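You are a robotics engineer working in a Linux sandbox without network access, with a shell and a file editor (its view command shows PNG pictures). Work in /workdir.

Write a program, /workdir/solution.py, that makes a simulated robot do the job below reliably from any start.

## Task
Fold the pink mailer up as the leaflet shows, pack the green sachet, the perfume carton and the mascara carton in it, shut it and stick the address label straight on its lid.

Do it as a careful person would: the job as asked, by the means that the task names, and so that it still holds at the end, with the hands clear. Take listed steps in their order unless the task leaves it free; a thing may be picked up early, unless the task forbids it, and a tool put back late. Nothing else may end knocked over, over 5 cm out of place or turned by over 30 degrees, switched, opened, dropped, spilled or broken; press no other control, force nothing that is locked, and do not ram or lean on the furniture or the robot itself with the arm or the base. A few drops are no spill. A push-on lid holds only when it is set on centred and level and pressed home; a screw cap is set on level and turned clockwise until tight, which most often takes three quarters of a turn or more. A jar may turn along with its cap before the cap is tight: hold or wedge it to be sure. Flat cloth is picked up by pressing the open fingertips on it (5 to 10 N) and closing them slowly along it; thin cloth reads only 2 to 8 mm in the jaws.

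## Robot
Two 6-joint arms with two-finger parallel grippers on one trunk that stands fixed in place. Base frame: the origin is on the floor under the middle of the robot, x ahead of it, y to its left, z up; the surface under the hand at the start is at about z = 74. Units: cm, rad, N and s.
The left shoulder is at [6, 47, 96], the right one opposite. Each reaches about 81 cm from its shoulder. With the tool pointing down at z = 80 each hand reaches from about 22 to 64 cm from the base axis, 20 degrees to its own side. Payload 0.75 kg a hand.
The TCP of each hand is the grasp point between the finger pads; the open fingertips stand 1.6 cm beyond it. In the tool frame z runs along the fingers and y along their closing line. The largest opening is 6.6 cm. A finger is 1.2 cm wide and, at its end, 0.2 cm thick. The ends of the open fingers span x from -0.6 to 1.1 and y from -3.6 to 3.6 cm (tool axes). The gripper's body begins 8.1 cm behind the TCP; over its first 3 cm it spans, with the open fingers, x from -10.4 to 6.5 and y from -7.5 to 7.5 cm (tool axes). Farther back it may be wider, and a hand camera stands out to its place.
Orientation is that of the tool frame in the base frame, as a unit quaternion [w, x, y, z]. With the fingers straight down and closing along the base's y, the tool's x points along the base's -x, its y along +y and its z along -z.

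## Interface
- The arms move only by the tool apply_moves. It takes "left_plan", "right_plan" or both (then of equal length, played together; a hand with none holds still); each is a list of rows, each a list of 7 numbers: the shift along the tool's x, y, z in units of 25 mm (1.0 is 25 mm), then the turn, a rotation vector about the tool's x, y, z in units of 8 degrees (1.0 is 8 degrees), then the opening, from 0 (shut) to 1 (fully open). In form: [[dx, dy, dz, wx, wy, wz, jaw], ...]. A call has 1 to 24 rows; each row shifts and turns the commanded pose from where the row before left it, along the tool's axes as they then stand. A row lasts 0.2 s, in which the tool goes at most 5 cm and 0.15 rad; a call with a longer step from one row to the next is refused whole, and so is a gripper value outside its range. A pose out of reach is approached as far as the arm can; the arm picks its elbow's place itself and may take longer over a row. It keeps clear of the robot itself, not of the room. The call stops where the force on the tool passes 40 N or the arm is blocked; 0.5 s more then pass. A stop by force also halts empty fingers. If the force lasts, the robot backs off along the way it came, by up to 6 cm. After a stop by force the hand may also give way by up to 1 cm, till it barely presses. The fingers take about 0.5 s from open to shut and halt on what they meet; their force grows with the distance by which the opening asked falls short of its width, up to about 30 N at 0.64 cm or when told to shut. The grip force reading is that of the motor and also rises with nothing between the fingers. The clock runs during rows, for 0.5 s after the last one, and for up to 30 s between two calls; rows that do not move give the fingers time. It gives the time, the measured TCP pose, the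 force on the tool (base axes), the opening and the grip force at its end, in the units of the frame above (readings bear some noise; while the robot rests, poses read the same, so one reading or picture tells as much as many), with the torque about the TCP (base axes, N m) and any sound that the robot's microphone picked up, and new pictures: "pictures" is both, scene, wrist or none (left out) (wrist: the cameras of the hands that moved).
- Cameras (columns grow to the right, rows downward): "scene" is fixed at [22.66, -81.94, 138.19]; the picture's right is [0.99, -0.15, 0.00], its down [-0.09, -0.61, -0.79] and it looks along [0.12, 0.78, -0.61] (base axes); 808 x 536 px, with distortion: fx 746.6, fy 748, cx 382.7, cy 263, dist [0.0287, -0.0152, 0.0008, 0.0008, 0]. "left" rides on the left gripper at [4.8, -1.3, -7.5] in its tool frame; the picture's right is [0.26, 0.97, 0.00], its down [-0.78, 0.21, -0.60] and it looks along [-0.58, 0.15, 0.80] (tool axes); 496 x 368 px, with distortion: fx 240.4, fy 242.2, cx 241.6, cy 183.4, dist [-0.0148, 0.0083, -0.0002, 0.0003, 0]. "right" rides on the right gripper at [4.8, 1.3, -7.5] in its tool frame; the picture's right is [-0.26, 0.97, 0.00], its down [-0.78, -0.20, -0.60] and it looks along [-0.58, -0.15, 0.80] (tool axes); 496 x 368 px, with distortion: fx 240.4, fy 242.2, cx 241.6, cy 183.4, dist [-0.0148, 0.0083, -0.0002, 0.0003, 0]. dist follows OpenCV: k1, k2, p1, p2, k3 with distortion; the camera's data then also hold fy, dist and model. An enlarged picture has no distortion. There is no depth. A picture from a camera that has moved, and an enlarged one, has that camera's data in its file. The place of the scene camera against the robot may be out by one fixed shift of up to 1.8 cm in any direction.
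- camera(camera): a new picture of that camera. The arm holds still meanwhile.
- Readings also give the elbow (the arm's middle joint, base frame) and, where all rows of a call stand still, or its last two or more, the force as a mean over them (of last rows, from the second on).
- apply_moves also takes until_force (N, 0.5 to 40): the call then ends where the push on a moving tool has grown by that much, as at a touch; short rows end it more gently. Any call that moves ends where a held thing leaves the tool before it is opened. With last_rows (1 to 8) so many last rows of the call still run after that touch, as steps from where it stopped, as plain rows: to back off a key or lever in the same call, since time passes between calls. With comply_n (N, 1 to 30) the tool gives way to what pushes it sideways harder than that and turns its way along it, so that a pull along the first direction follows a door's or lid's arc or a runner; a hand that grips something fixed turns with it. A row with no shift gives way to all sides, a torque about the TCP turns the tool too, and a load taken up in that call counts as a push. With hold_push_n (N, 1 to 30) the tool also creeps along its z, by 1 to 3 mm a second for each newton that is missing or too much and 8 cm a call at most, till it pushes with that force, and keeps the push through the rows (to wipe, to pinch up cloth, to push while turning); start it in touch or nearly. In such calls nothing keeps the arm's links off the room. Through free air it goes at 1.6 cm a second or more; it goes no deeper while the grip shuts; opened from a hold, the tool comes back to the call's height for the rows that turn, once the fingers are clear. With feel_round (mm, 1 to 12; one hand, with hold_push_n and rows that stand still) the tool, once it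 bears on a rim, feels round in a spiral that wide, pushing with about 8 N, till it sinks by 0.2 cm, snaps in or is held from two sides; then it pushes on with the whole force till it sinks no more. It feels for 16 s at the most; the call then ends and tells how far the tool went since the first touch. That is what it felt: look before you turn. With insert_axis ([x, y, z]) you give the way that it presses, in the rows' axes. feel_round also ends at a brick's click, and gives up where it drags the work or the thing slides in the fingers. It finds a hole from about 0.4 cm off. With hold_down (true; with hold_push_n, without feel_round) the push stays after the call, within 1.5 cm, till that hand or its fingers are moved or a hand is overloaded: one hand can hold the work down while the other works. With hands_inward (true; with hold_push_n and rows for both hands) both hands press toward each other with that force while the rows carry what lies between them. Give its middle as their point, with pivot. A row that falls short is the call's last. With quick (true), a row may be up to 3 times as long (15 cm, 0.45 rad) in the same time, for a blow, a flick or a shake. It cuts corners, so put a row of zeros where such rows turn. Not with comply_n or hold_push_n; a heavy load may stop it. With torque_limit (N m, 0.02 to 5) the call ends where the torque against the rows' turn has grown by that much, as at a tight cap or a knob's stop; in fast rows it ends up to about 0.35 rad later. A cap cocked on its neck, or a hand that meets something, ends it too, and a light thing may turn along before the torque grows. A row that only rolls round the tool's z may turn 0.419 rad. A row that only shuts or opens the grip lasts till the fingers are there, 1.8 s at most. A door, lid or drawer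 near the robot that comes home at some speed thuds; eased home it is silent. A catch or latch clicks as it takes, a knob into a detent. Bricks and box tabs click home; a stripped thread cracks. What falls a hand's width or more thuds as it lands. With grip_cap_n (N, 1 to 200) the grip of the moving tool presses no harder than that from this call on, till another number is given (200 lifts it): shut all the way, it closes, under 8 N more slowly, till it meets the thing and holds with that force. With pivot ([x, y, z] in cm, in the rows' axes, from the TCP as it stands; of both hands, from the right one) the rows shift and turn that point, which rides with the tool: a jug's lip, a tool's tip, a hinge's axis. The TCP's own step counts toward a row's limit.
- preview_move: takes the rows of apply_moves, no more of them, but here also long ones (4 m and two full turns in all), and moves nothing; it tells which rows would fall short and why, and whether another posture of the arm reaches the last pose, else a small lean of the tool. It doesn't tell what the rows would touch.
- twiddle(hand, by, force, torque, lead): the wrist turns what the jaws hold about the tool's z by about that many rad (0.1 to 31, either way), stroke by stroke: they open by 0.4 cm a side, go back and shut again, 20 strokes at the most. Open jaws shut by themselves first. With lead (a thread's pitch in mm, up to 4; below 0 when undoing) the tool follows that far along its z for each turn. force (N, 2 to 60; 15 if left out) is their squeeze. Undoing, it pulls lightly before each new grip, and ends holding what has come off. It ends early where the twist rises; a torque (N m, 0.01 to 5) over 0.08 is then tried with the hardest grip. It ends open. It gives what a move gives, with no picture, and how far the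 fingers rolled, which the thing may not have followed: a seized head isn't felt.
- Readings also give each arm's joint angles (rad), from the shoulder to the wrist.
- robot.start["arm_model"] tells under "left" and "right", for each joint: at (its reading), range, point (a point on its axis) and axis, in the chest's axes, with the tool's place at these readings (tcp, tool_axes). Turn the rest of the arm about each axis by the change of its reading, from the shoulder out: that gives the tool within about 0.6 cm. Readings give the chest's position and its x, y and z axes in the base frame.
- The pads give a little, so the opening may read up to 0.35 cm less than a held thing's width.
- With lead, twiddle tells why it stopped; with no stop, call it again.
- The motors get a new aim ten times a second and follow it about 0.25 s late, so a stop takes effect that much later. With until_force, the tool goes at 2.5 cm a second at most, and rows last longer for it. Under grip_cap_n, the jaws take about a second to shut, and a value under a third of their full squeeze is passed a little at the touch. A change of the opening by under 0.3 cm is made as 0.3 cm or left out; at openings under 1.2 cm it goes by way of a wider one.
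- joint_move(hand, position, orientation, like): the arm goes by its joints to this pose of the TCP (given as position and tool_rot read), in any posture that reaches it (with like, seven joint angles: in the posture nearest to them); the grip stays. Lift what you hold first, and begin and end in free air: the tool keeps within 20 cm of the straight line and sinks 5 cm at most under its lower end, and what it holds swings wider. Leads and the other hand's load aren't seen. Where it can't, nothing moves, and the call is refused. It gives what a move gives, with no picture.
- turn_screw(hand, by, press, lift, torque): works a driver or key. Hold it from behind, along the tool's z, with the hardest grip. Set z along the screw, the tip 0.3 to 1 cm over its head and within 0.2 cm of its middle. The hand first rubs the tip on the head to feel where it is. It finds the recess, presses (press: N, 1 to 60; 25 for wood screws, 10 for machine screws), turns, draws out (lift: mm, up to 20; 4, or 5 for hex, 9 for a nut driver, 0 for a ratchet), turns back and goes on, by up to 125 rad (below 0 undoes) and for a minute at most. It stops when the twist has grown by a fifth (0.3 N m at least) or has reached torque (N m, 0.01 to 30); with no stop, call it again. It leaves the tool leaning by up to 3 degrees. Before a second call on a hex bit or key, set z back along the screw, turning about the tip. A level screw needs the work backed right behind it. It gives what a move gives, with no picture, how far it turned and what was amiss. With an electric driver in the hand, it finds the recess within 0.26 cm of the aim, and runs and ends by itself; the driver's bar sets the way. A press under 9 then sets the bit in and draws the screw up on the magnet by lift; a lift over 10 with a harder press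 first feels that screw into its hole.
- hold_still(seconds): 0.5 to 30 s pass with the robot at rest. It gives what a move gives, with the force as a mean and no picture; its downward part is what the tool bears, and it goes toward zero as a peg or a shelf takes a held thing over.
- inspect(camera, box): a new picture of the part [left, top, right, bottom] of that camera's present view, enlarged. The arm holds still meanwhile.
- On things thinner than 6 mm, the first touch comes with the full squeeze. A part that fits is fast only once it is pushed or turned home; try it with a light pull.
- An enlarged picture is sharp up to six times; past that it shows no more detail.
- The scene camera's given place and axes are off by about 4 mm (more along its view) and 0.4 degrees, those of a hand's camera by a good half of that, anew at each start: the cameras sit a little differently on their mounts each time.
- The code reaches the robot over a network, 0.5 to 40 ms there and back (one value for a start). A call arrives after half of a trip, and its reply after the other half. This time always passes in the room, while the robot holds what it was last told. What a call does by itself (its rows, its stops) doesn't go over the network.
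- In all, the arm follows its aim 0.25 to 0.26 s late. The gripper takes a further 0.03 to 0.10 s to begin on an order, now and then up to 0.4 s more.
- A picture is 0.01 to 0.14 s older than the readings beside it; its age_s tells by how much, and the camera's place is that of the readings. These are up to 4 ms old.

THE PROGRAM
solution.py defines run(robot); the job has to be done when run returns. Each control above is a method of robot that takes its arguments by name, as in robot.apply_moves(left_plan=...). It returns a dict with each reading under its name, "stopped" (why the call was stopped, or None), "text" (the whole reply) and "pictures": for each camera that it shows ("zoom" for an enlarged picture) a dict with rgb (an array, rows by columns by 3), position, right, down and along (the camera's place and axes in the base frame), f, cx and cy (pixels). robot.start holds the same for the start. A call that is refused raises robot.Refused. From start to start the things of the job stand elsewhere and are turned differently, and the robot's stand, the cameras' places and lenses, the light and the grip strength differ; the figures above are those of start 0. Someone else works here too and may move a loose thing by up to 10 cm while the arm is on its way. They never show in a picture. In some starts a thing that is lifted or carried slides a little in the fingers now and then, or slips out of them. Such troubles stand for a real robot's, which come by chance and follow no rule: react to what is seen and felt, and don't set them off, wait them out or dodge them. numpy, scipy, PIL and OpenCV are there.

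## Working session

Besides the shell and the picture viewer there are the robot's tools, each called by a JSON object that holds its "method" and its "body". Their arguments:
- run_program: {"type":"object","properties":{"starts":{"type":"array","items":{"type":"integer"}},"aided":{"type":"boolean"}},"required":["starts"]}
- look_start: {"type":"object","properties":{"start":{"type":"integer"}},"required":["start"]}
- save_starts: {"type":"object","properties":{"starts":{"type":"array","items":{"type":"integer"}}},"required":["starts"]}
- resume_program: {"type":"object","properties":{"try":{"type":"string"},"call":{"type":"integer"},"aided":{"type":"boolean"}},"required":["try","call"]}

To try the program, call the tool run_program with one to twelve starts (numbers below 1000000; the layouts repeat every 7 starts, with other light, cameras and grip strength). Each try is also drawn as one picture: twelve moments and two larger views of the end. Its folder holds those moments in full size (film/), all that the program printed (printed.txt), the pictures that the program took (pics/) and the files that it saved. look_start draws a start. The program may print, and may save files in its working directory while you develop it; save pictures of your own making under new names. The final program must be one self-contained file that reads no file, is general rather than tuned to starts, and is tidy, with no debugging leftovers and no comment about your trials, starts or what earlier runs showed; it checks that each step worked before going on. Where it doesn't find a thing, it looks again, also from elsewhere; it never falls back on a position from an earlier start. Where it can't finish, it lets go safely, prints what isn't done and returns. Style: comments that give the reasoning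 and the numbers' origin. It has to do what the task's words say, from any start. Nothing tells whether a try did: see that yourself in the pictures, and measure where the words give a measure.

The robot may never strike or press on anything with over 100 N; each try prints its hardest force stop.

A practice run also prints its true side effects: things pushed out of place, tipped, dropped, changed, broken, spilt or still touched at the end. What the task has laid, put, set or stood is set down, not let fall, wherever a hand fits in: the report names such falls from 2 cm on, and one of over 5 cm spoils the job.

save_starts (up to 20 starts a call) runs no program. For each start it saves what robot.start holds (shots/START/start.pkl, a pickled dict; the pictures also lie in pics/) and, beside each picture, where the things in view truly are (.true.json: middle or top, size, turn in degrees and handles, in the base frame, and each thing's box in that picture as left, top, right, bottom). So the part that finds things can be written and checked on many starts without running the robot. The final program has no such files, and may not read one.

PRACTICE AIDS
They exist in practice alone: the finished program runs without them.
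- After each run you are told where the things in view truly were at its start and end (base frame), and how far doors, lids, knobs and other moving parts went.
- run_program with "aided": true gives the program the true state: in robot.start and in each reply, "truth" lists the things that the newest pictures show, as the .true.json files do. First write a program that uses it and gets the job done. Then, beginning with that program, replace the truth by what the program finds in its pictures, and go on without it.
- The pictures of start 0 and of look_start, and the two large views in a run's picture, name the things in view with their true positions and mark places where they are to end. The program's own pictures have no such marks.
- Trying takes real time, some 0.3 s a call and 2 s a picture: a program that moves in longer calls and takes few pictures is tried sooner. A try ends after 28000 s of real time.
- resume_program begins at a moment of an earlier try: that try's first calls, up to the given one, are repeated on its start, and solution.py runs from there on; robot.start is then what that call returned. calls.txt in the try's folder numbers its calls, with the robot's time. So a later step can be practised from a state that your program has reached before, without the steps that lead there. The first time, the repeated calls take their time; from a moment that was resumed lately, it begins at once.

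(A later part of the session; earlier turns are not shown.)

```bash
cd /workdir/dev; cat p6_fold.py
```

```text
BENCH = vec(38.5, 1.0, 0.0)     # x, y, yaw at which both arms reach every panel and clear the stand


def press(rig, hand, place, lean, force, jaw=0, above=3.0):
    """Waypoints that bring a hand down on the card, to hold it to the table."""
    return [rig.at(hand, (*place, above), lean, jaw), rig.at(hand, (*place, 0.7), lean, jaw, step=2),
            rig.at(hand, (*place, 0.3), lean, jaw, push=(0, 0, -force), step=1)]


def swing(hinge, radius, angle, behind=0.0):
    """Distance out and height of a point on a panel raised by angle, or behind its outer face."""
    c, s = np.cos(rad(angle)), np.sin(rad(angle))
    return hinge + radius * c + behind * s, HALF + radius * s - behind * c


def square_up(rig):
    lean, place = (90, 25, 90), (3, 13)
    start = rig.belief.x[:3].copy()
    rig.plan({hand: press(rig, hand, place, (90 + SIDE[hand] * deg(start[2]), 25, 90), 14) for hand in HANDS})
    steps = int(max(norm((BENCH - start)[:2]), 13 * abs(start[2] - BENCH[2])) / 1.5) + 1
    for t in np.arange(1, steps + 1) / steps:
        x, y, yaw = start + (BENCH - start) * t
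        for hand in HANDS:
            way = rig.way[hand]
            tip = rig.at(hand, (*place, 0.3), lean, 0, frame=(vec(x, y, TABLE), rz(yaw))).tip
            drag = 6 * (tip - way.tip) / norm(tip - way.tip)
            rig.queue(hand, [way._replace(tip=tip, push=drag - 14 * UP, step=2)])
    rig.pause(2)
    rig.plan({hand: rise(rig, hand, 5) for hand in HANDS})
    rig.expect_pose(BENCH)


def hold(rig, hand, place, lean, force=15):
    """Press the card to the table with the shut fingertips, once the hand hovers over the place."""
    rig.plan({hand: press(rig, hand, place, lean, 10)[1:]})
    rig.pause(1)
    brace(rig, hand, np.zeros(3), force)


def brace(rig, hand, against, force=15):
    """The holder pushes back by most of what the other hand pushes; the table's friction takes the rest."""
    rig.queue(hand, [rig.way[hand]._replace(push=-0.75 * against * vec(1, 1, 0) - force * UP)])


def check_pinch(rig, hand, layers, what):
    """Shut jaws read 0.2 cm on one layer of card and 0.6 cm on two."""
    if rig.width(hand) < 0.3 * layers - 0.2:
        raise Blocked(f"the {hand} hand missed {what}")


def blend(start, goal, t):
    return {**start, **{name: start[name] + (angle - start[name]) * t for name, angle in goal.items()}}


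def slope(R, away):
    """The angle by which a panel with these axes has risen from the table, 0 to 360 degrees."""
    return (deg(np.arctan2(R[2] @ away, away @ R @ away)) + 45) % 360 - 45


Edge = namedtuple("Edge", "panel u v lean finger force")
FRONT_EDGE = Edge("front", -11.9, 3, tool(0, 5, -90), -1, 13)
WING_EDGE = Edge("wing", 17.6, 13.55, ry(-rad(10)) @ tool(90, 25, 90), 1, 13)
SIDE_EDGE = Edge("inner", 0, 22.33, tool(90, 20, 90), 1, 13)


def over_edge(rig, hand, edge, clear=1.3, above=4.0):
    p = locate(rig.folds(hand), *edge[:3])[0]
    return rig.at(hand, p + clear * AWAY[panel_index("left", edge.panel)] + above * UP, edge.lean, 1, edge.finger)


def pry(rig, hand, edge, goal):
    """One open finger's pad pushes level against a panel's edge and carries it up by friction."""
    folds, away = rig.folds(hand), AWAY[panel_index("left", edge.panel)]
    start, R = locate(folds, *edge[:3])
    first, last = slope(R, away), slope(locate(blend(folds, goal, 1), *edge[:3])[1], away)
    bite, force = np.clip(start[2] - HALF, 0, 1.7), edge.force * ramp(first, (2, 5), (1, 0.85))
    pad = edge.lean[:, 2] @ away / edge.lean[2, 2]

    def at(angle, clear, push, step):
        p = locate(blend(folds, goal, (angle - first) / (last - first)), *edge[:3])[0]
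        depth = ramp(angle, (35, 70), (bite, 1.7))
        p += away * (clear - depth * min(pad, np.tan(rad(90 - max(angle, 1))))) - UP * (depth + HALF)
        return rig.at(hand, (*p[:2], max(p[2], 0.05)), edge.lean, 1, edge.finger, push, step)

    down = -4 * UP * (bite < 1.5)
    rig.plan({hand: [over_edge(rig, hand, edge, 1.3, 0.4 - bite)._replace(step=2), at(first, 1.1, down, 1)]})
    rig.pause(1)
    angle = first
    while True:
        inward = force * ramp(angle, (0, 3, 6, 20, 30, 45, 90), (0.85, 0.85, 1, 1, 0.85, 0.65, 0.4)) * ramp(angle - first, (0, 30), (ramp(first, (5, 30), (1, 0.2)), 1))
        rig.queue(hand, [at(angle, 0, -inward * away + (down if angle == first else UP * ramp(angle, (10, 20), (1, -1))), 0.4 if angle < 30 else 0.9)])
        brace(rig, OTHER[hand], rig.way[hand].push)
        rig.pause(int(angle == first))
        if angle == last:
            break
        angle = min(last, angle + np.clip(0.35 * angle, 2.5, 12))
    rig.expect(hand, **goal)
    rig.play(chunk=8)


def sprung(folds):
    """Where creases come to rest after being folded this far."""
    return {name: max(0, 0.55 * (angle - 11)) for name, angle in folds.items()}


def let_go(rig, hand, edge, goal):
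    """Ease the panel back to where it will rest, and lift the finger clear."""
    brace(rig, OTHER[hand], np.zeros(3))
    rig.expect(hand, **sprung(goal))
    away = AWAY[panel_index("left", edge.panel)]
    p = locate({**rig.folds(hand), **sprung(goal)}, *edge[:3])[0] + away
    rig.plan({hand: [rig.at(hand, p + z * UP, edge.lean, 1, edge.finger, step=1.5) for z in (0, 3)]})


def lift_edge(rig, hand, edge, goal, spot, lean, enough):
    """Pry until the edge rests at least this high. A finger that slips off leaves a slight set, which
    gives the next try a deeper bite."""
    holder = OTHER[hand]
    for attempt in range(6):
        rig.plan({hand: [over_edge(rig, hand, edge)], holder: [rig.at(holder, (*spot, 3), lean, 0)]})
        rig.look()
        if locate(rig.folds(hand), *edge[:3])[0][2] - HALF >= enough + (0 if attempt else 0.5):
            return
        hold(rig, holder, spot, lean)
        pry(rig, hand, edge, goal)
        let_go(rig, hand, edge, goal)
        rig.plan({holder: rise(rig, holder, 2)})
    raise Blocked(f"the {edge.panel} panel would not lift")


def crease_front(rig):
    lean = (95, 44, 90)
    rig.plan({"left": [rig.at("left", (-6, 6, 10), FRONT_EDGE.lean, 1)], "right": [rig.at("right", (4.5, 9, 6), lean, 0)]})
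    lift_edge(rig, "left", FRONT_EDGE, {"front": 33}, (4.5, -0.5), lean, 0.3)


def crease_wing(rig):
    lean = (80, 40, 90)
    rig.plan({"left": [rig.at("left", (4, 14, 10), (70, 20, 40), 1)], "right": [rig.at("right", (8, 5, 6), lean, 0)]})
    lift_edge(rig, "left", WING_EDGE, {"wing": 45}, (17, 3), lean, 0.3)


def raise_back(rig):
    hand, holder, low, spot, radius = "left", "right", (10, 41, -90), (0.0, -3), 10.8
    u, start = 5.66 + radius, rig.folds(hand)["back"]

    def lean(angle):
        bend, skew = ramp(angle, (0, 40, 95), (34, 26, 0)), ramp(angle, (0, 40, 95), (-3, 10, 26))
        return ry(-rad(angle)) @ rx(rad(bend)) @ rz(-rad(skew)) @ tool(90, 90, 270)

    def at(angle, jaw=1, push=None, step=1.8, v=8.2):
        out, z = swing(5.66, radius, angle, HALF)
        if push is None:
            push = (-3 * np.sin(rad(angle)), -2, 3 * np.cos(rad(angle)))
        return rig.at(hand, (out, v, z), lean(angle), jaw, -1, push=push, step=step)

    rig.plan({hand: [rig.at(hand, (u, 16, 12), (90, 40, 130), 1), rig.at(hand, (u, 17, 9), lean(0), 1, -1)],
              holder: [rig.at(holder, (2, 9, 9), (60, 25, -30), 0), rig.at(holder, (0, 3, 8), (10, 25, -90), 0), rig.at(holder, (*spot, 3), low, 0)]})
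    rig.look()
    if start < 15:
        rig.plan({hand: [rig.at(hand, (u, 14.5, 0.6), lean(0), 1, -1, step=2)]})
        way_in = [rig.at(hand, (u, v, 0.05), lean(0), 1, -1, push=(0, -inward, -2), step=0.9) for v, inward in ((13.5, 0), (8.4, 3))]
    else:
        way_in = [at(start - 10, v=17, step=3), at(start - 10)]
    hold(rig, holder, spot, low, 13)
    rig.plan({hand: way_in})
    rig.pause(1)
    rig.play()
    rig.plan({hand: [at(angle) for angle in (6, 15, 25, 40, 60, 78, 93, 104) if angle > start - 10]})
    rig.expect(hand, back=104, wing=10)
    rig.play()
    rig.plan({hand: [at(104, jaw, v=5.8) for jaw in (1, 0.75, 0.5, 0.25, 0)]})
    rig.pause(2)

    def held(angle, force, step=1.8):
        return at(angle, 0, (0, -0.2 * force, -force), step, 5.8)

    rig.plan({hand: [held(106, 9)]})
    rig.play()
    check_pinch(rig, hand, 1, "the lid")
    rig.plan({holder: rise(rig, holder, 1)})
    rig.pause(1)
    rig.play()
    rig.plan({holder: [rig.at(holder, (-4.5, -1, 2.5), (10, 40, -90), 0), rig.at(holder, (-4.5, 20, 5), (10, 38, -90), 0)]})
    rig.play()
    for angle, force in ((125, 9), (141, 10)):
        rig.plan({hand: [held(angle, force, 1)]})
        rig.expect(hand, back=angle)
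        rig.play()
    rig.call("hold_still", seconds=6)
    rig.plan({hand: [held(angle, force) for angle, force in ((125, 9), (110, 8), (95, 6), (85, 3))]})
    rig.expect(hand, back=82, back_ear=-10)
    rig.expect(holder, back_ear=-10)
    rig.play()
    out, z = swing(5.66, radius, 84)
    rig.plan({hand: [rig.at(hand, (out, 5.8, z), lean(84), 0.7)]})
    rig.pause(2)
    rig.plan({hand: [rig.at(hand, (out, 17, z + 5), lean(84), 0.7)]})


def raise_front(rig):
    hand, holder, spot, lean = "left", "right", (2, 7.6), (85, 43, 90)
    edge = FRONT_EDGE._replace(v=-2.3)
    rig.plan({hand: [rig.at(hand, (-7, 12, 12), edge.lean, 1)], holder: [rig.at(holder, (-1, 16, 9), lean, 0)]})
    rig.plan({hand: [over_edge(rig, hand, edge)], holder: [rig.at(holder, (*spot, 3), lean, 0)]})
    rig.look()
    hold(rig, holder, spot, lean)
    pry(rig, hand, edge, {"front": 85})

    def go(angle, force):
        p, R = locate({"front": angle}, "front", -10.2, edge.v, HALF)
        rig.queue(hand, [rig.at(hand, p, (0, ramp(angle, (90, 130), (5, 15)), -90), ramp(angle, (100, 140), (1, 0.3)), -1, force * R[:, 2], 1.2)])
        brace(rig, holder, rig.way[hand].push)
        rig.pause(0)

    for angle in (100, 115, 130, 140, 148):
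        go(angle, 7)
    rig.expect(hand, front=146)
    rig.play()
    rig.call("hold_still", seconds=6)
    for angle, force in ((130, 4), (110, 2), (90, 0), (70, 0)):
        go(angle, force)
    for side in HANDS:
        rig.expect(side, front=84, front_ear=-12)
    rig.plan({hand: rise(rig, hand, 5), holder: [rig.at(holder, (0, 9, 3), lean, 0)]})


FLOOR_SPOT, FLOOR_LEAN = (-1, 2.6), (88, 19, 270)
EAR_IN = 75


def take_places(rig, hand, way):
    """From the parked hands: this one turns beside the box and goes to its way, the other hovers over the floor."""
    holder = OTHER[hand]
    rig.plan({hand: [way._replace(tip=rig.at(hand, (-4, 19, 13), FLOOR_LEAN, 0).tip), way],
              holder: [rig.at(holder, place, FLOOR_LEAN, 0) for place in ((-3, 14, 12), (*FLOOR_SPOT, 9), (*FLOOR_SPOT, 3))]})


def fold_ear(rig, hand, ear):
    end, jaws, azimuths = (1, (0.6, 0.35, 0.5), (98, 86, 71)) if ear == "back ear" else (-1, (0.6, 0, 0), (82, 82, 92))
    folds = rig.folds(hand)

    def at(angle, beyond=0.0, clear=0.0, force=0.0, step=1.5):
        radius = ramp(angle, (100, 150), (4.3, 3.2)) + beyond
        p, R = locate({**folds, ear: angle}, ear, end * 6.8, 8.98 + radius, 0.2 + clear)
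        lean = ramp(angle, (20, 100, 150), azimuths) + end * max(0, -angle), 53, ramp(angle, (80, 120), (0, 15 * (end > 0)))
        return rig.at(hand, (*p[:2], max(p[2], 1.3)), lean, ramp(angle, (50, 100, 150), jaws), end, force * R[:, 2], step)

    start = folds[ear]
    rig.plan({hand: [way._replace(tip=way.tip + z * UP) for way, z in
                     ((at(start, 2.5, 1.3, step=4), 2.7), (at(start, clear=1.3), 1.5), (at(start, clear=1.3), 0))]})
    rig.play()
    rig.plan({hand: [at(a, force=2) for a in np.linspace(start, 152, 9)]})
    rig.expect(hand, **{ear: 152})
    rig.play(chunk=3)
    rig.call("hold_still", seconds=4)
    rig.plan({hand: [at(a) for a in (130, 100)] + [rig.at(hand, (0, 16, 5), (90, 52, 0), rig.way[hand].jaw, step=3)]})
    rig.expect(hand, **{ear: 90})
    rig.play()


def fold_ears(rig, hand):
    take_places(rig, hand, rig.at(hand, (0, 16, 6), (90, 52, 0), 0.8))
    rig.look()
    hold(rig, OTHER[hand], FLOOR_SPOT, FLOOR_LEAN)
    for ear in ("back ear", "front ear"):
        if rig.folds(hand)[ear] < EAR_IN:
            fold_ear(rig, hand, ear)
    rig.expect(hand, front=76, back=69)


def straighten(rig, hand):
    holder, lean = OTHER[hand], (90, 19, 270)
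    take_places(rig, hand, rig.at(hand, (-9, 9, 10), lean, 0))
    hold(rig, holder, FLOOR_SPOT, FLOOR_LEAN)

    def front(angle, step):
        return rig.at(hand, locate({"front": angle}, "front", -10.3, 7, 0.8)[0], lean, 0, step=step)

    def back(angle, v, step):
        return rig.at(hand, locate({"back": angle, "lid": 0, "wing": 0}, "wing", 18, v, 0.8)[0], lean, 0, step=step)

    rig.plan({hand: [front(60, 3), front(95, 1)]})
    rig.play()
    rig.call("hold_still", seconds=3)
    rig.plan({hand: [front(70, 0.7), rig.at(hand, (-8, 12, 10), lean, 0), rig.at(hand, (-2, 17, 12), lean, 0), back(52, 16.5, 4), back(52, 12, 3), back(93, 12, 1.5)]})
    rig.play()
    rig.call("hold_still", seconds=3)
    rig.plan({hand: [back(72, 12, 0.7), back(68, 17, 3)]})
    rig.expect(hand, front=86, back=82)


def crease_side(rig, hand):
    take_places(rig, hand, over_edge(rig, hand, SIDE_EDGE, above=7))
    lift_edge(rig, hand, SIDE_EDGE, {"outer": 10, "top": 45, "inner": 45}, FLOOR_SPOT, FLOOR_LEAN, 3.5)


def lift_side(rig, hand):
    holder = OTHER[hand]

    def at(outer, inner, jaw, clear=0.0, beyond=0.0, step=1.5):
        p, R = locate({"outer": outer, "top": 0, "inner": inner}, "inner", 0, 20.2 + beyond, clear)
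        return rig.at(hand, p, (90, 90 - outer - inner, 90), jaw, step=step)

    def deep(outer, top, jaw, beyond=0.0, step=1.5):
        p, R = locate({"outer": outer, "top": top}, "top", -3.8, 15.35 + beyond)
        return rig.at(hand, p, R @ rz(rad(10)) @ tool(90, 90, 90), jaw, step=step)

    rig.plan({hand: [at(0, 70, 1, 1.2, 5, 3)]})
    hold(rig, holder, FLOOR_SPOT, FLOOR_LEAN)
    rig.plan({hand: [at(0, 70, 1, 1.2, -0.3), at(0, 70, 0.6, 0.5), at(0, 70, 0.3), at(0, 70, 0)]})
    rig.pause(2)
    rig.play()
    check_pinch(rig, hand, 1, "the inner wall")
    rig.plan({hand: [at(outer, inner, 0) for outer, inner in ((10, 68), (22, 60), (35, 45), (60, 10))]})
    rig.expect(hand, outer=60, inner=10)
    rig.play()
    rig.plan({hand: [at(42, 5, 0), at(42, 5, 0.8)]})
    rig.pause(2)
    rig.expect(hand, outer=30, top=0, inner=20)
    rig.look()
    rig.plan({hand: [deep(42, 0, jaw) for jaw in (0.8, 0.5, 0.25, 0)]})
    rig.pause(2)
    rig.expect(hand, outer=42, inner=0)
    rig.play()
    rig.plan({hand: [deep(outer, top, 0, 0.3 * min(top / 88, 1)) for outer, top in ((36, 20), (24, 42), (9, 70), (3, 102))]})
    rig.expect(hand, outer=3, top=102)
    rig.play()
    rig.call("hold_still", seconds=6)
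    rig.plan({hand: [deep(outer, top, 0, 0.3) for outer, top in ((30, 70), (50, 55))]})
    rig.expect(hand, outer=50, top=55)
    rig.play()
    rig.plan({hand: [deep(32, 60, 0, 0.3), deep(32, 60, 0.8, 0.3)]})
    rig.pause(2)
    rig.plan({hand: [deep(32, 60, 0.8, 9, 3)]})
    rig.expect(hand, outer=25, top=56, inner=22)
    rig.look()


def side_way(rig, hand, v, z, tilt, width, inward=0.0, down=0.0, step=1.0):
    lean = rx(-rad(tilt)) @ ry(-rad(ramp(tilt, (0, 40, 55), (20, 10, 5)))) @ tool(90, 0, 90)
    return rig.at(hand, (-1.0, v, z), lean, width / (2 * HALF_OPEN), 1, (0, -inward, -down), step)


def raise_side(rig, hand):
    at = partial(side_way, rig, hand)
    rig.plan({hand: [at(19, 9, 30, 0, step=3), at(17.7, 1.5, 30, 0, step=2), at(15, 1.2, 38, 0)]})
    rig.play()
    rig.plan({hand: [at(13.5, 1.5, 42, 0, 1), at(11.5, 3.6, 42, 0, 2), at(9.5, 4.3, 42, 0, 3)]})
    rig.expect(hand, outer=90)
    rig.play()
    rig.call("hold_still", seconds=5)
    rig.plan({hand: [at(12, 4, 42, 0), at(15.5, 3.4, 42, 0), at(17.2, 3.4, 48, 4.8, step=2)]})
    rig.expect(hand, outer=50)
    rig.look()


def roll_side(rig, hand):
    holder, at = OTHER[hand], partial(side_way, rig, hand)
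    rig.plan({hand: [at(v, z, tilt, 4.8, 1.5) for v, z, tilt in ((14, 3.4, 55), (12, 3.5, 55), (10.7, 3.8, 53))]
              + [at(9.5, 3.9, 48, 4.8, 2.5)]})
    rig.expect(hand, outer=90, inner=35)
    rig.play()
    rig.plan({hand: [at(9.5, 3.8, 33, 4.8, 2.5), at(9.5, 3.7, 18, 4.6, 2.5), at(9.5, 3.7, 18, 4.6)]})
    rig.expect(hand, top=70, inner=47)
    rig.play()
    rig.plan({holder: rise(rig, holder, 8) + [rig.at(holder, (-3, 14, 11), FLOOR_LEAN, 0)]})
    rig.play()


def lock_side(rig, hand):
    at, clicks = partial(side_way, rig, hand), rig.clicks

    def nip(z, tilt, width, down=0.0):
        return at(9.5 + (z - 6.5) * np.tan(rad(tilt)), z, tilt, width, 0, down, 0.6)

    for grip in (9, 12, 14):
        rig.plan({hand: [at(9.5, 3.3, 5, 4), nip(2.8, -6, 3.4), nip(2.6, -15, 3), nip(2.5, -15, 2.3)]})
        rig.expect(hand, top=75, inner=100)
        rig.play()
        rig.plan({hand: [nip(2.4, -15, 2, 3)._replace(jaw=0)]})
        rig.pause(3)
        rig.play()
        rig.plan({hand: [nip(z, -15, 2.2, down)._replace(jaw=0) for z, down in ((2.1, 10), (1.3, 2 * grip))]})
        rig.pause(2)
        rig.play(grip_cap_n=grip)
        rig.plan({hand: [nip(1.5, -15, 2.8, 3)]})
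        rig.pause(1)
        rig.plan({hand: [at(10.6, 2.5, -3, 4)]})
        rig.play(grip_cap_n=200)
        if rig.clicks >= clicks + 2:
            break
    rig.plan({hand: [at(11.3, 3, 0, 4.8), at(11.3, 9, 0, 4.8, step=2)]})
    rig.expect(hand, outer=90, top=82, inner=97)


def fold_side(rig, hand):
    """Take a side wall on from wherever it has got to."""
    holder, folds = OTHER[hand], rig.folds(hand)
    if folds["outer"] > 75:
        rig.plan({hand: [side_way(rig, hand, v, z, 0, 4.8, step=step) for v, z, step in ((18, 13, 4), (11.3, 9, 3), (11.3, 3, 1.5))]})
    else:
        if folds["top"] < 30:
            crease_side(rig, hand)
            lift_side(rig, hand)
            if rig.folds(hand)["top"] < 30:
                raise Blocked("the top of the side wall did not crease")
        else:
            take_places(rig, hand, side_way(rig, hand, 20, 10, 30, 0, step=3))
            hold(rig, holder, FLOOR_SPOT, FLOOR_LEAN)
        raise_side(rig, hand)
        roll_side(rig, hand)
    lock_side(rig, hand)
```

```bash
cd /workdir/dev; cat p1_motion.py p2_model.py p5_rig.py p5b_park.py p9_job.py
```

```text
import re
from collections import namedtuple
from contextlib import suppress
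from functools import partial
from itertools import product

import numpy as np
import cv2
from scipy.spatial.transform import Rotation

HANDS = ("left", "right")
TIP = np.array([0.33, 0, 1.65])     # midway between the fingertips, in the tool frame
HALF_OPEN = 3.3     # half of the largest opening


def rotv(v):
    return cv2.Rodrigues(np.asarray(v, float))[0]


def logr(R):
    return Rotation.from_matrix(R).as_rotvec()


def rx(a):
    c, s = np.cos(a), np.sin(a)
    return np.array([[1, 0, 0], [0, c, -s], [0, s, c]])


def ry(a):
    c, s = np.cos(a), np.sin(a)
    return np.array([[c, 0, s], [0, 1, 0], [-s, 0, c]])


def rz(a):
    c, s = np.cos(a), np.sin(a)
    return np.array([[c, -s, 0], [s, c, 0], [0, 0, 1]])


rad, deg, norm = np.radians, np.degrees, np.linalg.norm
DOWN = np.diag([-1.0, 1.0, -1.0])


def vec(*a):
    return np.array(a, float)


def tool(azimuth, tilt, roll=0):
    """Fingers lean by tilt from straight down toward azimuth. With roll 0 the hand camera hangs
    underneath and the jaws close sideways; with roll +-90 one finger is below the other."""
    return rz(-rad(azimuth)) @ ry(-rad(tilt)) @ DOWN @ rz(-rad(roll))


SHOULDER = {"left": vec(6, 47, 96), "right": vec(6, -47, 96)}
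SIDE = {"left": 1, "right": -1}
UPPER, FORE, HAND = vec(5.96, 0, 30), 30.0, 19.97
LOWEST, HIGHEST = vec(-3.03, -1.79, 0.3, -3.03, -1.81, -3.03), vec(3.03, 1.2, 3.08, 3.03, 2.17, 3.03)
STIFFNESS = vec(80, 260, 185, 37, 75, 37)
LAG = vec(4, 11.5, 9.5, 3, 3, 5) * 1e-3
SAG = vec(0, 5.5, -1.5, 0, 0, 0) * 1e-3


def chain(hand, q):
    """TCP, tool axes, and each joint's point and axis, for angles counted the same way on both arms."""
    R = rz(q[0]); p = SHOULDER[hand]
    points, axes = [p, p], [R[:, 2], R[:, 1]]
    R = R @ ry(q[1]); p = p + R @ UPPER
    points.append(p); axes.append(R[:, 1])
    R = R @ ry(q[2]); p = p + FORE * R[:, 2]
    points += [p, p, p]; axes.append(R[:, 2])
    R = R @ rz(q[3]); axes.append(R[:, 1])
    R = R @ ry(q[4]); axes.append(R[:, 2])
    R = R @ rz(q[5])
    return p + HAND * R[:, 2], R, np.array(points), np.array(axes)


def joints(hand, p, R, near=None):
    """Elbow-up inverse of chain(). The arm stretches toward a wrist place that is out of its reach."""
    w = p - HAND * R[:, 2] - SHOULDER[hand]
    upper, crank = norm(UPPER), np.arctan2(UPPER[0], UPPER[2])
    c = (w @ w - upper ** 2 - FORE ** 2) / (2 * upper * FORE)
    bend, yaw = np.arccos(np.clip(c, -0.97, 0.99)), np.arctan2(w[1], w[0])
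    lift = np.arctan2(np.hypot(w[0], w[1]), w[2]) - np.arctan2(FORE * np.sin(bend), upper + FORE * np.cos(bend)) - crank
    M = (rz(yaw) @ ry(lift + bend + crank)).T @ R
    a, b, c = np.arctan2(M[1, 2], M[0, 2]), np.arccos(np.clip(M[2, 2], -1, 1)), np.arctan2(M[2, 1], -M[2, 0])
    q = vec(yaw, lift, bend + crank, a, b, c)
    if near is not None:
        other = q + vec(0, 0, 0, np.pi, -2 * b, np.pi)
        both = [near + (x - near + np.pi) % (2 * np.pi) - np.pi for x in (q, other)]
        q = min(both, key=lambda x: norm(x - near))
    return q


def read_joints(reply, hand):
    a, s = reply[hand + "_joint angles"], -SIDE[hand]
    return vec(s * a[0], a[1], a[3], s * a[4], a[5], s * a[6])


def read_pose(reply, hand):
    w, x, y, z = reply[hand + "_tool_rot"]
    return vec(*reply[hand + "_position"]), Rotation.from_quat([x, y, z, w]).as_matrix()


TABLE = 74.0
HALF = 0.15         # half of the card's thickness


def blank():
    """The die-cut as {name: (parent, hinge place, direction away from the hinge, outline)}.

    Flat coordinates in cm: u runs toward the lid, v to the left, from the middle of the floor.
    Every outline starts and ends on its own hinge."""
    def both(half):
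        return half + [(u, -v) for u, v in half[::-1]]

    def along(half):
        return half + [(-u, v) for u, v in half[::-1]]

    panels = {
        "floor": (None, 0, (0, 0), [(-5.66, 9.31), (5.66, 9.31), (5.66, -9.31), (-5.66, -9.31)]),
        "front": ("floor", 5.66, (-1, 0), both([(-5.66, 8.98), (-11.9, 8.98)])),
        "back": ("floor", 5.66, (1, 0), both([(5.66, 8.98), (11.97, 8.98)])),
        "lid": ("back", 11.97, (1, 0), both([(11.97, 8.18), (22.8, 8.18)])),
        "flap": ("lid", 22.8, (1, 0), both([(22.8, 7.7), (26.3, 7.7), (27.3, 7.43), (28.03, 6.7), (28.3, 5.7)])),
    }
    ear = [(5.9, 8.98), (5.9, 13.75), (6.35, 14.22), (10.05, 14.22), (11.45, 11.7), (11.65, 8.98)]
    wing = [(12.1, 8.18), (12.25, 8.9), (12.6, 9.8), (13.25, 10.8), (14.2, 11.8), (15.6, 12.85), (16.75, 13.55),
            (20.15, 13.55), (22.05, 8.18)]
    for hand, s in SIDE.items():
        for name, parent, hinge, outline in (
                ("outer", "floor", 9.31, along([(5.7, 9.31), (5.7, 15.64)])),
                ("top", hand + " outer", 15.64, along([(5.3, 15.64), (5.3, 16.33)])),
                ("inner", hand + " top", 16.33, along([(5.3, 16.33), (5.0, 22.33)])),
                ("front ear", "front", 8.98, [(-u, v) for u, v in ear]),
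                ("back ear", "back", 8.98, ear),
                ("wing", "lid", 8.18, wing)):
            panels[hand + " " + name] = (parent, hinge, (0, s), [(u, s * v) for u, v in outline])
    return panels


PANELS = blank()
NAMES = list(PANELS)
INDEX = {name: i for i, name in enumerate(NAMES)}
PARENT = [INDEX.get(PANELS[n][0]) for n in NAMES]
OUTLINE = [np.c_[PANELS[n][3], np.zeros(len(PANELS[n][3]))] for n in NAMES]
AWAY = np.array([(*PANELS[n][2], 0) for n in NAMES], float)
HINGE = AWAY * np.array([PANELS[n][1] for n in NAMES])[:, None]
UP = vec(0, 0, 1)
AXIS = np.cross(AWAY, UP)
CARRIES = np.eye(len(NAMES), dtype=bool)        # CARRIES[a, b]: turning hinge a moves panel b
for _i in range(1, len(NAMES)):
    CARRIES[:, _i] |= CARRIES[:, PARENT[_i]]


def inward_sides(outline):
    """Unit normals and offsets of an outline's sides: a point p is inside where normals @ p > offsets."""
    d = np.roll(outline, -1, 0) - outline
    n = np.cross(UP, d) / norm(d, axis=1)[:, None]
    n *= np.sign(n[0] @ (outline.mean(0) - outline[0]))
    return n, (n * outline).sum(1)


SIDES = [inward_sides(o) for o in OUTLINE]
RIM_SPACING = 0.45


def rim_samples():
    """Points along all rims: panel, place, outward normal and the hinge they lie on (0 for a cut edge)."""
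    rows = []
    for i, outline in enumerate(OUTLINE):
        for a, b, n in zip(outline, np.roll(outline, -1, 0), SIDES[i][0]):
            count = max(1, int(norm(b - a) / RIM_SPACING))
            for t in (np.arange(count) + 0.5) / count:
                p = a + (b - a) * t
                crease = [j for j in range(1, len(NAMES)) if (j == i or PARENT[j] == i)
                          and abs((p - HINGE[j]) @ AWAY[j]) < 1e-6
                          and abs(p - (OUTLINE[j][0] + OUTLINE[j][-1]) / 2).max() < norm(OUTLINE[j][0] - OUTLINE[j][-1]) / 2]
                notch = NAMES[i] == "front" and p[0] < -11 and abs(p[1]) < 1.3
                tab = NAMES[i].endswith("inner") and abs(p[1]) > 22.2 and 1.6 < abs(p[0]) < 4.3
                if not notch and not tab:
                    rows.append((i, p, -n, crease[0] if crease else 0))
    for s in (1, -1):
        for e in (1, -1):
            for u in (2.2, 2.7, 3.2, 3.7):      # the four slots in the floor
                rows += [(0, vec(e * u, s * 8.4, 0), vec(0, s, 0), 0), (0, vec(e * u, s * 8.95, 0), vec(0, -s, 0), 0)]
            rows += [(0, vec(e * 1.8, s * 8.67, 0), vec(e, 0, 0), 0), (0, vec(e * 4.15, s * 8.67, 0), vec(-e, 0, 0), 0)]
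    for a in (-0.9, -0.3, 0.3, 0.9):            # the thumb notch in the front wall
        d = vec(np.cos(a), np.sin(a), 0)
        rows.append((INDEX["front"], vec(-11.9, 0, 0) + 1.1 * d, -d, 0))
    return [np.array(column) for column in zip(*rows)]


RIM_PANEL, RIM_POINT, RIM_OUT, RIM_CREASE = rim_samples()


def placed(state):
    """Each panel's rotation and shift from flat coordinates into the base frame.

    state holds the floor's x, y, yaw, lift, two tilts, and then the sixteen fold angles (rad)."""
    R, t = np.empty((len(NAMES), 3, 3)), np.empty((len(NAMES), 3))
    R[0] = rotv((state[4], state[5], 0)) @ rz(state[2])
    t[0] = state[0], state[1], TABLE + HALF + state[3]
    for i in range(1, len(NAMES)):
        p = PARENT[i]
        R[i] = R[p] @ rotv(AXIS[i] * state[5 + i])
        t[i] = t[p] + (R[p] - R[i]) @ HINGE[i]
    return R, t


def panel_index(hand, name):
    return INDEX[name if name in INDEX else hand + " " + name]


def locate(folds, panel, u, v, behind=0.0):
    """Where a point of the blank's left half gets to, and its panel's axes, in the mailer's frame.

    folds gives degrees by panel name. The point lies behind the card's middle plane by that much,
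    toward the face that lay on the table."""
    i, p, R = panel_index("left", panel), vec(u, v, -behind), np.eye(3)
    while i:
        turn = rotv(AXIS[i] * rad(folds[NAMES[i].replace("left ", "")]))
        i, p, R = PARENT[i], HINGE[i] + turn @ (p - HINGE[i]), turn @ R
    return p + HALF * UP, R


def hidden(R, t, eye, points, own):
    """Which points another panel hides from the eye."""
    blocked = np.zeros(len(points), bool)
    for i, (n, offset) in enumerate(SIDES):
        e, p = (eye - t[i]) @ R[i], (points - t[i]) @ R[i]
        side = np.sign(e[2])
        behind = np.nonzero((p[:, 2] * side < HALF - 0.04) & (own != i))[0]
        p = p[behind]
        hit = p + (e - p) * ((side * HALF - p[:, 2]) / (e[2] - p[:, 2] + 1e-9))[:, None]
        blocked[behind[(hit @ n.T > offset + 0.01).all(1)]] = True
    return blocked


class Blocked(Exception):
    """The robot stopped a move before its end."""


# A waypoint in the base frame: the place midway between the fingertips, the tool's axes, the opening,
# the push wanted on the surroundings (N), and the most the tips may travel in a row on the way there.
Way = namedtuple("Way", "tip R jaw push step")


class Rig:
    """Moves the true fingertips along waypoints, through the estimated errors of the arms."""

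    def __init__(self, robot):
        self.robot, self.last, self.belief, self.clicks = robot, robot.start, Belief(), 0
        self.white = {name: table_colour(picture) for name, picture in robot.start["pictures"].items()}
        self.fingers, self.empty_grip = True, 0.0       # both are the left hand's, measured by calibrate()
        self.command = {hand: read_pose(self.last, hand) for hand in HANDS}
        self.jaw = dict.fromkeys(HANDS, 1.0)
        self.q, self.lag, self.way, self.rows = {}, {}, {}, {}
        self.drop_plans()

    def drop_plans(self):
        """Forget what is queued; the next waypoints start from where the hands are."""
        for hand in HANDS:
            self.q[hand], self.lag[hand], self.rows[hand] = read_joints(self.last, hand), np.zeros(6), []
            self.way[hand] = Way(*self.pose(hand), self.jaw[hand], np.zeros(3), 1)

    def pose(self, hand):
        p, R = true_chain(hand, read_joints(self.last, hand), self.belief.x)[:2]
        return p + R @ TIP, R

    def frame(self):
        x, y, yaw = self.belief.x[:3]
        return vec(x, y, TABLE), rz(yaw)

    def folds(self, hand):
        """The fold angles in degrees, those of the side panels being the ones on this hand's side."""
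        return {name.replace(hand + " ", ""): deg(self.belief.x[5 + i]) for i, name in enumerate(NAMES) if i}

    def width(self, hand):
        return self.last[hand + "_grip_width"]

    def expect(self, hand, **folds):
        for name, angle in folds.items():
            self.belief.expect(panel_index(hand, name.replace("_", " ")), rad(angle))

    def settle(self, hand, **folds):
        for name, angle in folds.items():
            self.belief.settle(panel_index(hand, name.replace("_", " ")), rad(angle))

    def expect_pose(self, pose):
        self.belief.x[:3] = pose

    def at(self, hand, place, lean, jaw, finger=0, push=(0, 0, 0), step=4.0, frame=None):
        """A waypoint in the mailer's frame, mirrored so that one description serves both hands.

        place and push are (toward the lid, toward this hand's side, up from the table). lean is
        (azimuth, tilt, roll) as for tool(), the azimuth counted from the lid's direction toward the
        other hand's side. finger 1 or -1 puts that finger's tip at the place; with roll 90, finger 1
        is the lower one."""
        origin, B = frame or self.frame()
        s = SIDE[hand]
        mirror = np.diag([1, s, 1])
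        R = B @ mirror @ (tool(*lean) if isinstance(lean, tuple) else lean) @ mirror
        tip = origin + B @ (vec(*place) * (1, s, 1)) - R[:, 1] * s * finger * HALF_OPEN * jaw
        return Way(tip, R, jaw, B @ (vec(*push) * (1, s, 1)), step)

    def motor_angles(self, hand, tip, R):
        """The joint readings at which the true fingertips are at this pose."""
        e = self.belief.x[ARM[hand]]
        B, S = rotv(e[9:12]), SHOULDER[hand]
        for _ in range(3):      # where a wrist joint ends on its stop, the lean gives way and the tips keep their place
            q = joints(hand, S + (tip - R @ TIP - S - e[6:9]) @ B, B.T @ R) - e[:6]
            past = (abs(q) > 2.6) & (q * self.q[hand] < -5)     # just past a stop: stay there rather than spin round
            q = np.clip(q - 2 * np.pi * np.sign(q) * past, LOWEST, HIGHEST)
            p, R = true_chain(hand, q, self.belief.x)[:2]
            miss = norm(p + R @ TIP - tip)
            if miss < 0.05:
                break
        if miss > 3:
            self.drop_plans()
            raise Blocked(f"the {hand} hand cannot reach {tip.round(1)}")
        return q

    def add_row(self, hand, tip, R, jaw, push):
        q = self.motor_angles(hand, tip, R)
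        # Friction leaves each joint behind its command by LAG, and a push bends it by torque / STIFFNESS.
        self.lag[hand] = np.clip(self.lag[hand] + 2 * (q - self.q[hand]), -LAG, LAG)
        self.q[hand] = q
        points, axes = chain(hand, q)[2:]
        bent = q + self.lag[hand] - SAG + np.cross(axes, (tip - points) / 100) @ push / STIFFNESS
        goal = chain(hand, np.clip(bent, LOWEST, HIGHEST))[:2]
        self.rows[hand].append((*goal, float(jaw)))

    def queue(self, hand, path):
        """The tips go in straight lines. The tool turns as the joints would, which keeps the wrist in its range."""
        for b in path:
            a = self.way[hand]
            start, end = self.motor_angles(hand, a.tip, a.R), self.motor_angles(hand, b.tip, b.R)

            def axes(t):
                return true_chain(hand, start + (end - start) * t, self.belief.x)[1]

            turn = max(6 * norm(logr(axes(t / 6).T @ axes((t + 1) / 6))) for t in range(6))
            count = int(max(norm(b.tip - a.tip) / b.step, turn / 0.135, abs(end - start).max() / 0.25, norm(b.push - a.push) / 8) - 1e-6) + 1
            for t in np.arange(1, count + 1) / count:
                tip, jaw, push = (u + (v - u) * t for u, v in ((a.tip, b.tip), (a.jaw, b.jaw), (a.push, b.push)))
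                self.add_row(hand, tip, axes(t), np.clip(jaw, 0, 1), push)
            self.way[hand] = b

    def plan(self, ways):
        """Queue {hand: waypoints}; the hands set out together, after all that was queued before."""
        for hand, path in ways.items():
            self.queue(hand, path)
        self.pause(0)

    def pause(self, rows):
        length = max(map(len, self.rows.values())) + rows
        for hand, queued in self.rows.items():
            queued += [queued[-1] if queued else (*self.command[hand], float(self.way[hand].jaw))] * (length - len(queued))

    def call(self, name, **arguments):
        reply = getattr(self.robot, name)(**arguments)
        self.last = {**self.last, "pictures": {}, **reply}
        self.clicks += sum(line.count("click") for line in reply["text"].splitlines() if line.startswith("heard"))
        return reply

    def steps_to(self, goals):
        """Rows that take both commanded poses to these, split so that none passes 5 cm or 0.15 rad."""
        moves = {hand: (goals[hand][0] - p, logr(A.T @ goals[hand][1])) for hand, (p, A) in self.command.items()}
        parts = int(max(max(norm(shift) / 4.9, norm(turn) / 0.148) for shift, turn in moves.values())) + 1
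        rows = [{hand: [*map(float, shift @ self.command[hand][1] @ rotv(turn * i / parts) / 2.5 / parts),
                        *map(float, deg(turn) / 8 / parts), goals[hand][2]] for hand, (shift, turn) in moves.items()} for i in range(parts)]
        return rows

    def play(self, pictures=None, chunk=24, carrying=False, **options):
        """Send the queued rows. A picture is up to 0.14 s older than its readings, so a still row precedes it."""
        self.pause(1 if pictures else 0)
        todo = [dict(zip(HANDS, goals)) for goals in zip(*(self.rows[hand] for hand in HANDS))]
        self.rows, slides = {hand: [] for hand in HANDS}, 0
        while todo:
            rows, done, before = [], [], self.command
            for goals in todo:
                more = self.steps_to(goals)
                if rows and len(rows) + len(more) > chunk:
                    break
                rows += more
                done.append(len(rows))
                self.command = {hand: goals[hand][:2] for hand in HANDS}
            if pictures and len(done) == len(todo):
                options["pictures"] = pictures
            try:
                reply = self.call("apply_moves", **{hand + "_plan": [row[hand] for row in rows] for hand in HANDS}, **options)
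            except self.robot.Refused as refusal:
                self.command = before
                self.drop_plans()
                raise Blocked(str(refusal))
            trouble = reply["stopped"] or ("out of reach" in reply["text"] and "a pose was out of reach")
            stop = re.search(r"stopped in row (\d+)", reply["text"])
            last = min(int(stop[1]), len(rows)) if stop else len(rows)
            self.jaw = {hand: rows[max(last - 1, 0)][hand][6] for hand in HANDS}
            if trouble:
                # After a stop the robot takes the measured poses as the commanded ones.
                self.command = {hand: read_pose(self.last, hand) for hand in HANDS}
                done, slides = [n for n in done if n < last], slides + 1
                # Card that slides between the fingers while it is being folded is no mishap: go on from here.
                if carrying or "left the tool" not in trouble or slides > 4:
                    self.drop_plans()
                    raise Blocked(trouble)
            todo = todo[len(done):]

    def views(self):
        """The newest pictures by camera, each aimed as the estimate has it."""
        views = {name: View(picture, self.white[name], *((name, read_joints(self.last, name)) if name in HANDS else ()))
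                 for name, picture in self.last["pictures"].items()}
        for view in views.values():
            aim(view, self.belief.x)
        return views

    def glance(self, **options):
        """Finish the queued moves and take pictures."""
        self.play("both", **options)
        return self.views()

    def look(self, **options):
        """Finish the queued moves and bring the estimate of the mailer up to date."""
        self.belief.track(list(self.glance(**options).values()))


class Unfinished(Exception):
    """A step of the job could not be done."""


OTHER = {"left": "right", "right": "left"}
ramp = np.interp
# Place and lean from which each hand's camera sees the whole box, clear of the open lid and of the goods;
# the second pair looks from further forward, for what the first does not show.
OUTLOOKS = (((-2, 23, 17), (90, 8, 0)), ((-7, 18, 19), (70, 0, 0)))
CALIBRATION_POSES = (((4, 13, 16), (90, 15, 90)), ((4, 12, 14), (90, 60, 170)), ((2, 14, 15), (90, 8, 0)))


def rise(rig, hand, height):
    """Waypoints that let a push off gently and then lift the hand."""
    way = rig.way[hand]
    return [way._replace(tip=way.tip + UP * z, push=np.zeros(3), step=step) for z, step in ((1, 1), (height, 3))]


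def park(rig, place=OUTLOOKS[0][0], lean=OUTLOOKS[0][1]):
    """Lift both hands over the walls, take them out to their sides before they turn, and look."""
    origin, axes = rig.frame()
    for hand in HANDS:
        u, v, z = (rig.way[hand].tip - origin) @ axes * (1, SIDE[hand], 1)
        if z < 9 or rig.way[hand].push.any():
            rig.queue(hand, rise(rig, hand, max(10 - z, 1)))
        if v < 17:
            clear = rig.at(hand, (u + 0.5 * (place[0] - u) * (u < 5), 17, max(z, 13)), lean, 1)
            rig.queue(hand, [rig.way[hand]._replace(tip=clear.tip, step=4)])
        rig.queue(hand, [rig.at(hand, place, lean, 1)])
    rig.look()


def back_off(rig):
    """After a stop: ease the grips and draw the fingers back along their own length."""
    for hand in HANDS:
        way = rig.way[hand]._replace(jaw=min(1, (rig.width(hand) + 2) / (2 * HALF_OPEN)), push=np.zeros(3))
        rig.queue(hand, [way, way, way, way._replace(tip=way.tip - 5 * way.R[:, 2] + UP, step=1.5)])
    rig.play(grip_cap_n=200)


def withdraw(rig, blocked=False):
    """Park and look, also after a stop. A fold that was worked on and does not show calls for a second outlook."""
    for _ in range(3):
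        try:
            if blocked:
                back_off(rig)
            park(rig)
            if rig.belief.unseen():
                park(rig, *OUTLOOKS[1])
            return
        except Blocked as stop:
            print("stopped while withdrawing:", stop)
            blocked = True
    raise Unfinished("the hands could not be taken clear")


def achieve(rig, goal, done, *steps, tries=3):
    """Do the steps, each from the parked hands, until done() confirms the goal in a fresh look."""
    for _ in range(tries):
        if done():
            return
        try:
            for step in steps:
                step(rig)
                withdraw(rig)
        except Blocked as stop:
            print(f"trouble with {goal}: {stop}")
            withdraw(rig, blocked=True)
    if not done():
        raise Unfinished(goal)


def calibrate(rig):
    """Find the flat blank. Its known outline, seen in several postures, gives the errors of arms and cameras."""
    belief, views = rig.belief, rig.views()
    for hand in HANDS:
        belief.sight_fingers(views[hand])
    for spread in (14, 26, None):
        views = list(views.values())
        for view in views:
            aim(view, belief.x)
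        area, belief.x[:3] = best_match(views, [view.evidence for view in views], 2 * HALF, [(outline, 1) for outline in OUTLINE])
        if area > 500:      # half of the blank's area, seen by one camera
            break
        if spread is None:
            raise Unfinished("finding the mailer")
        rig.plan({hand: [rig.at(hand, (38, spread, 24), (90, 0, 0), 1, frame=(TABLE * UP, np.eye(3)))] for hand in HANDS})
        views = rig.glance()
    # The hands' cameras start out up to 9 degrees from where they are read, so they are turned onto the blank first.
    turns = [belief.swivel(view, 9 if view.hand else 2) for view in views]
    belief.x, belief.cov = belief.fit(views, None, turns, (1.5, 1.2, 1, 0.8, 0.6, 0.4, 0.3, 0.2, 0.2))
    for place, lean in CALIBRATION_POSES:
        rig.plan({hand: [rig.at(hand, place, lean, 1, frame=(rig.frame()[0], np.eye(3)))] for hand in HANDS})
        views = rig.glance()
        rig.fingers &= views["left"].robot > 0
        views = list(views.values())
        belief.x, belief.cov = belief.fit(views, None, [belief.swivel(view, 4) for view in views])
    rig.fingers = cv2.dilate(rig.fingers.astype(np.uint8), np.ones((9, 9), np.uint8)) > 0
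    rig.plan({"left": [rig.way["left"]._replace(jaw=0)]})
    rig.pause(4)
    rig.play()
    rig.empty_grip = rig.last["left_gripper_force"]


def fold_at_least(rig, hand, **least):
    folds = rig.folds(hand)
    return all(folds[name.replace("_", " ")] >= angle for name, angle in least.items())


def place_blank(rig):
    calibrate(rig)
    withdraw(rig)
    achieve(rig, "squaring the blank up", lambda: norm((rig.belief.x[:3] - BENCH) * (1, 1, 20)) < 1, square_up, tries=5)


def raise_walls(rig):
    achieve(rig, "creasing the front wall", partial(fold_at_least, rig, "left", front=2.5), crease_front)
    achieve(rig, "the back wall", partial(fold_at_least, rig, "left", back=60), crease_wing, raise_back)
    achieve(rig, "the front wall", partial(fold_at_least, rig, "left", front=60), raise_front)


def tuck_ears(rig):
    for hand in HANDS:
        done = partial(fold_at_least, rig, hand, front_ear=EAR_IN, back_ear=EAR_IN)
        achieve(rig, f"the {hand} ears", done, partial(fold_ears, hand=hand))
    achieve(rig, "setting the walls upright", partial(fold_at_least, rig, "left", front=81, back=78), partial(straighten, hand="right"))


def lock_wall(rig, hand):
    clicks = rig.clicks
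    achieve(rig, f"the {hand} side wall", lambda: rig.clicks >= clicks + 2 and fold_at_least(rig, hand, outer=82),
            partial(fold_side, hand=hand), tries=5)
    rig.settle(hand, outer=89.6, top=82, inner=97.3, front_ear=89.5, back_ear=89.5)


def shut(rig):
    def creased():
        return all(fold_at_least(rig, hand, wing=85, flap=40, lid=12) for hand in HANDS)

    achieve(rig, "creasing the lid, its wings and its flap", creased, crease_top)
    achieve(rig, "shutting the lid", partial(fold_at_least, rig, "left", lid=82), partial(shut_lid, hand="left"))


def label(rig):
    achieve(rig, "sticking the label", lambda: label_on_lid(rig) is not None, stick_label)
    print("the label lies at u, v = %.1f, %.1f cm on the lid, turned by %.0f degrees" % tuple(label_on_lid(rig)))


JOB = [("square the blank up", place_blank), ("raise the front and back walls", raise_walls), ("fold the ears in", tuck_ears),
       *((f"lock the {hand} side wall", partial(lock_wall, hand=hand)) for hand in ("right", "left")),
       *((f"pack the {good.name}", partial(pack_good, good=good)) for good in (SACHET, PERFUME, MASCARA)),
       ("shut the mailer", shut), ("stick the label on", label)]


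def run(robot):
    rig = Rig(robot)
    for number, (name, step) in enumerate(JOB):
        try:
            step(rig)
        except (Unfinished, Blocked) as trouble:
            print("gave up on", trouble)
            print("not done:", "; ".join(name for name, _ in JOB[number:]))
            if isinstance(trouble, Blocked):
                with suppress(Unfinished):
                    withdraw(rig, blocked=True)
            return
        print("done:", name)
```

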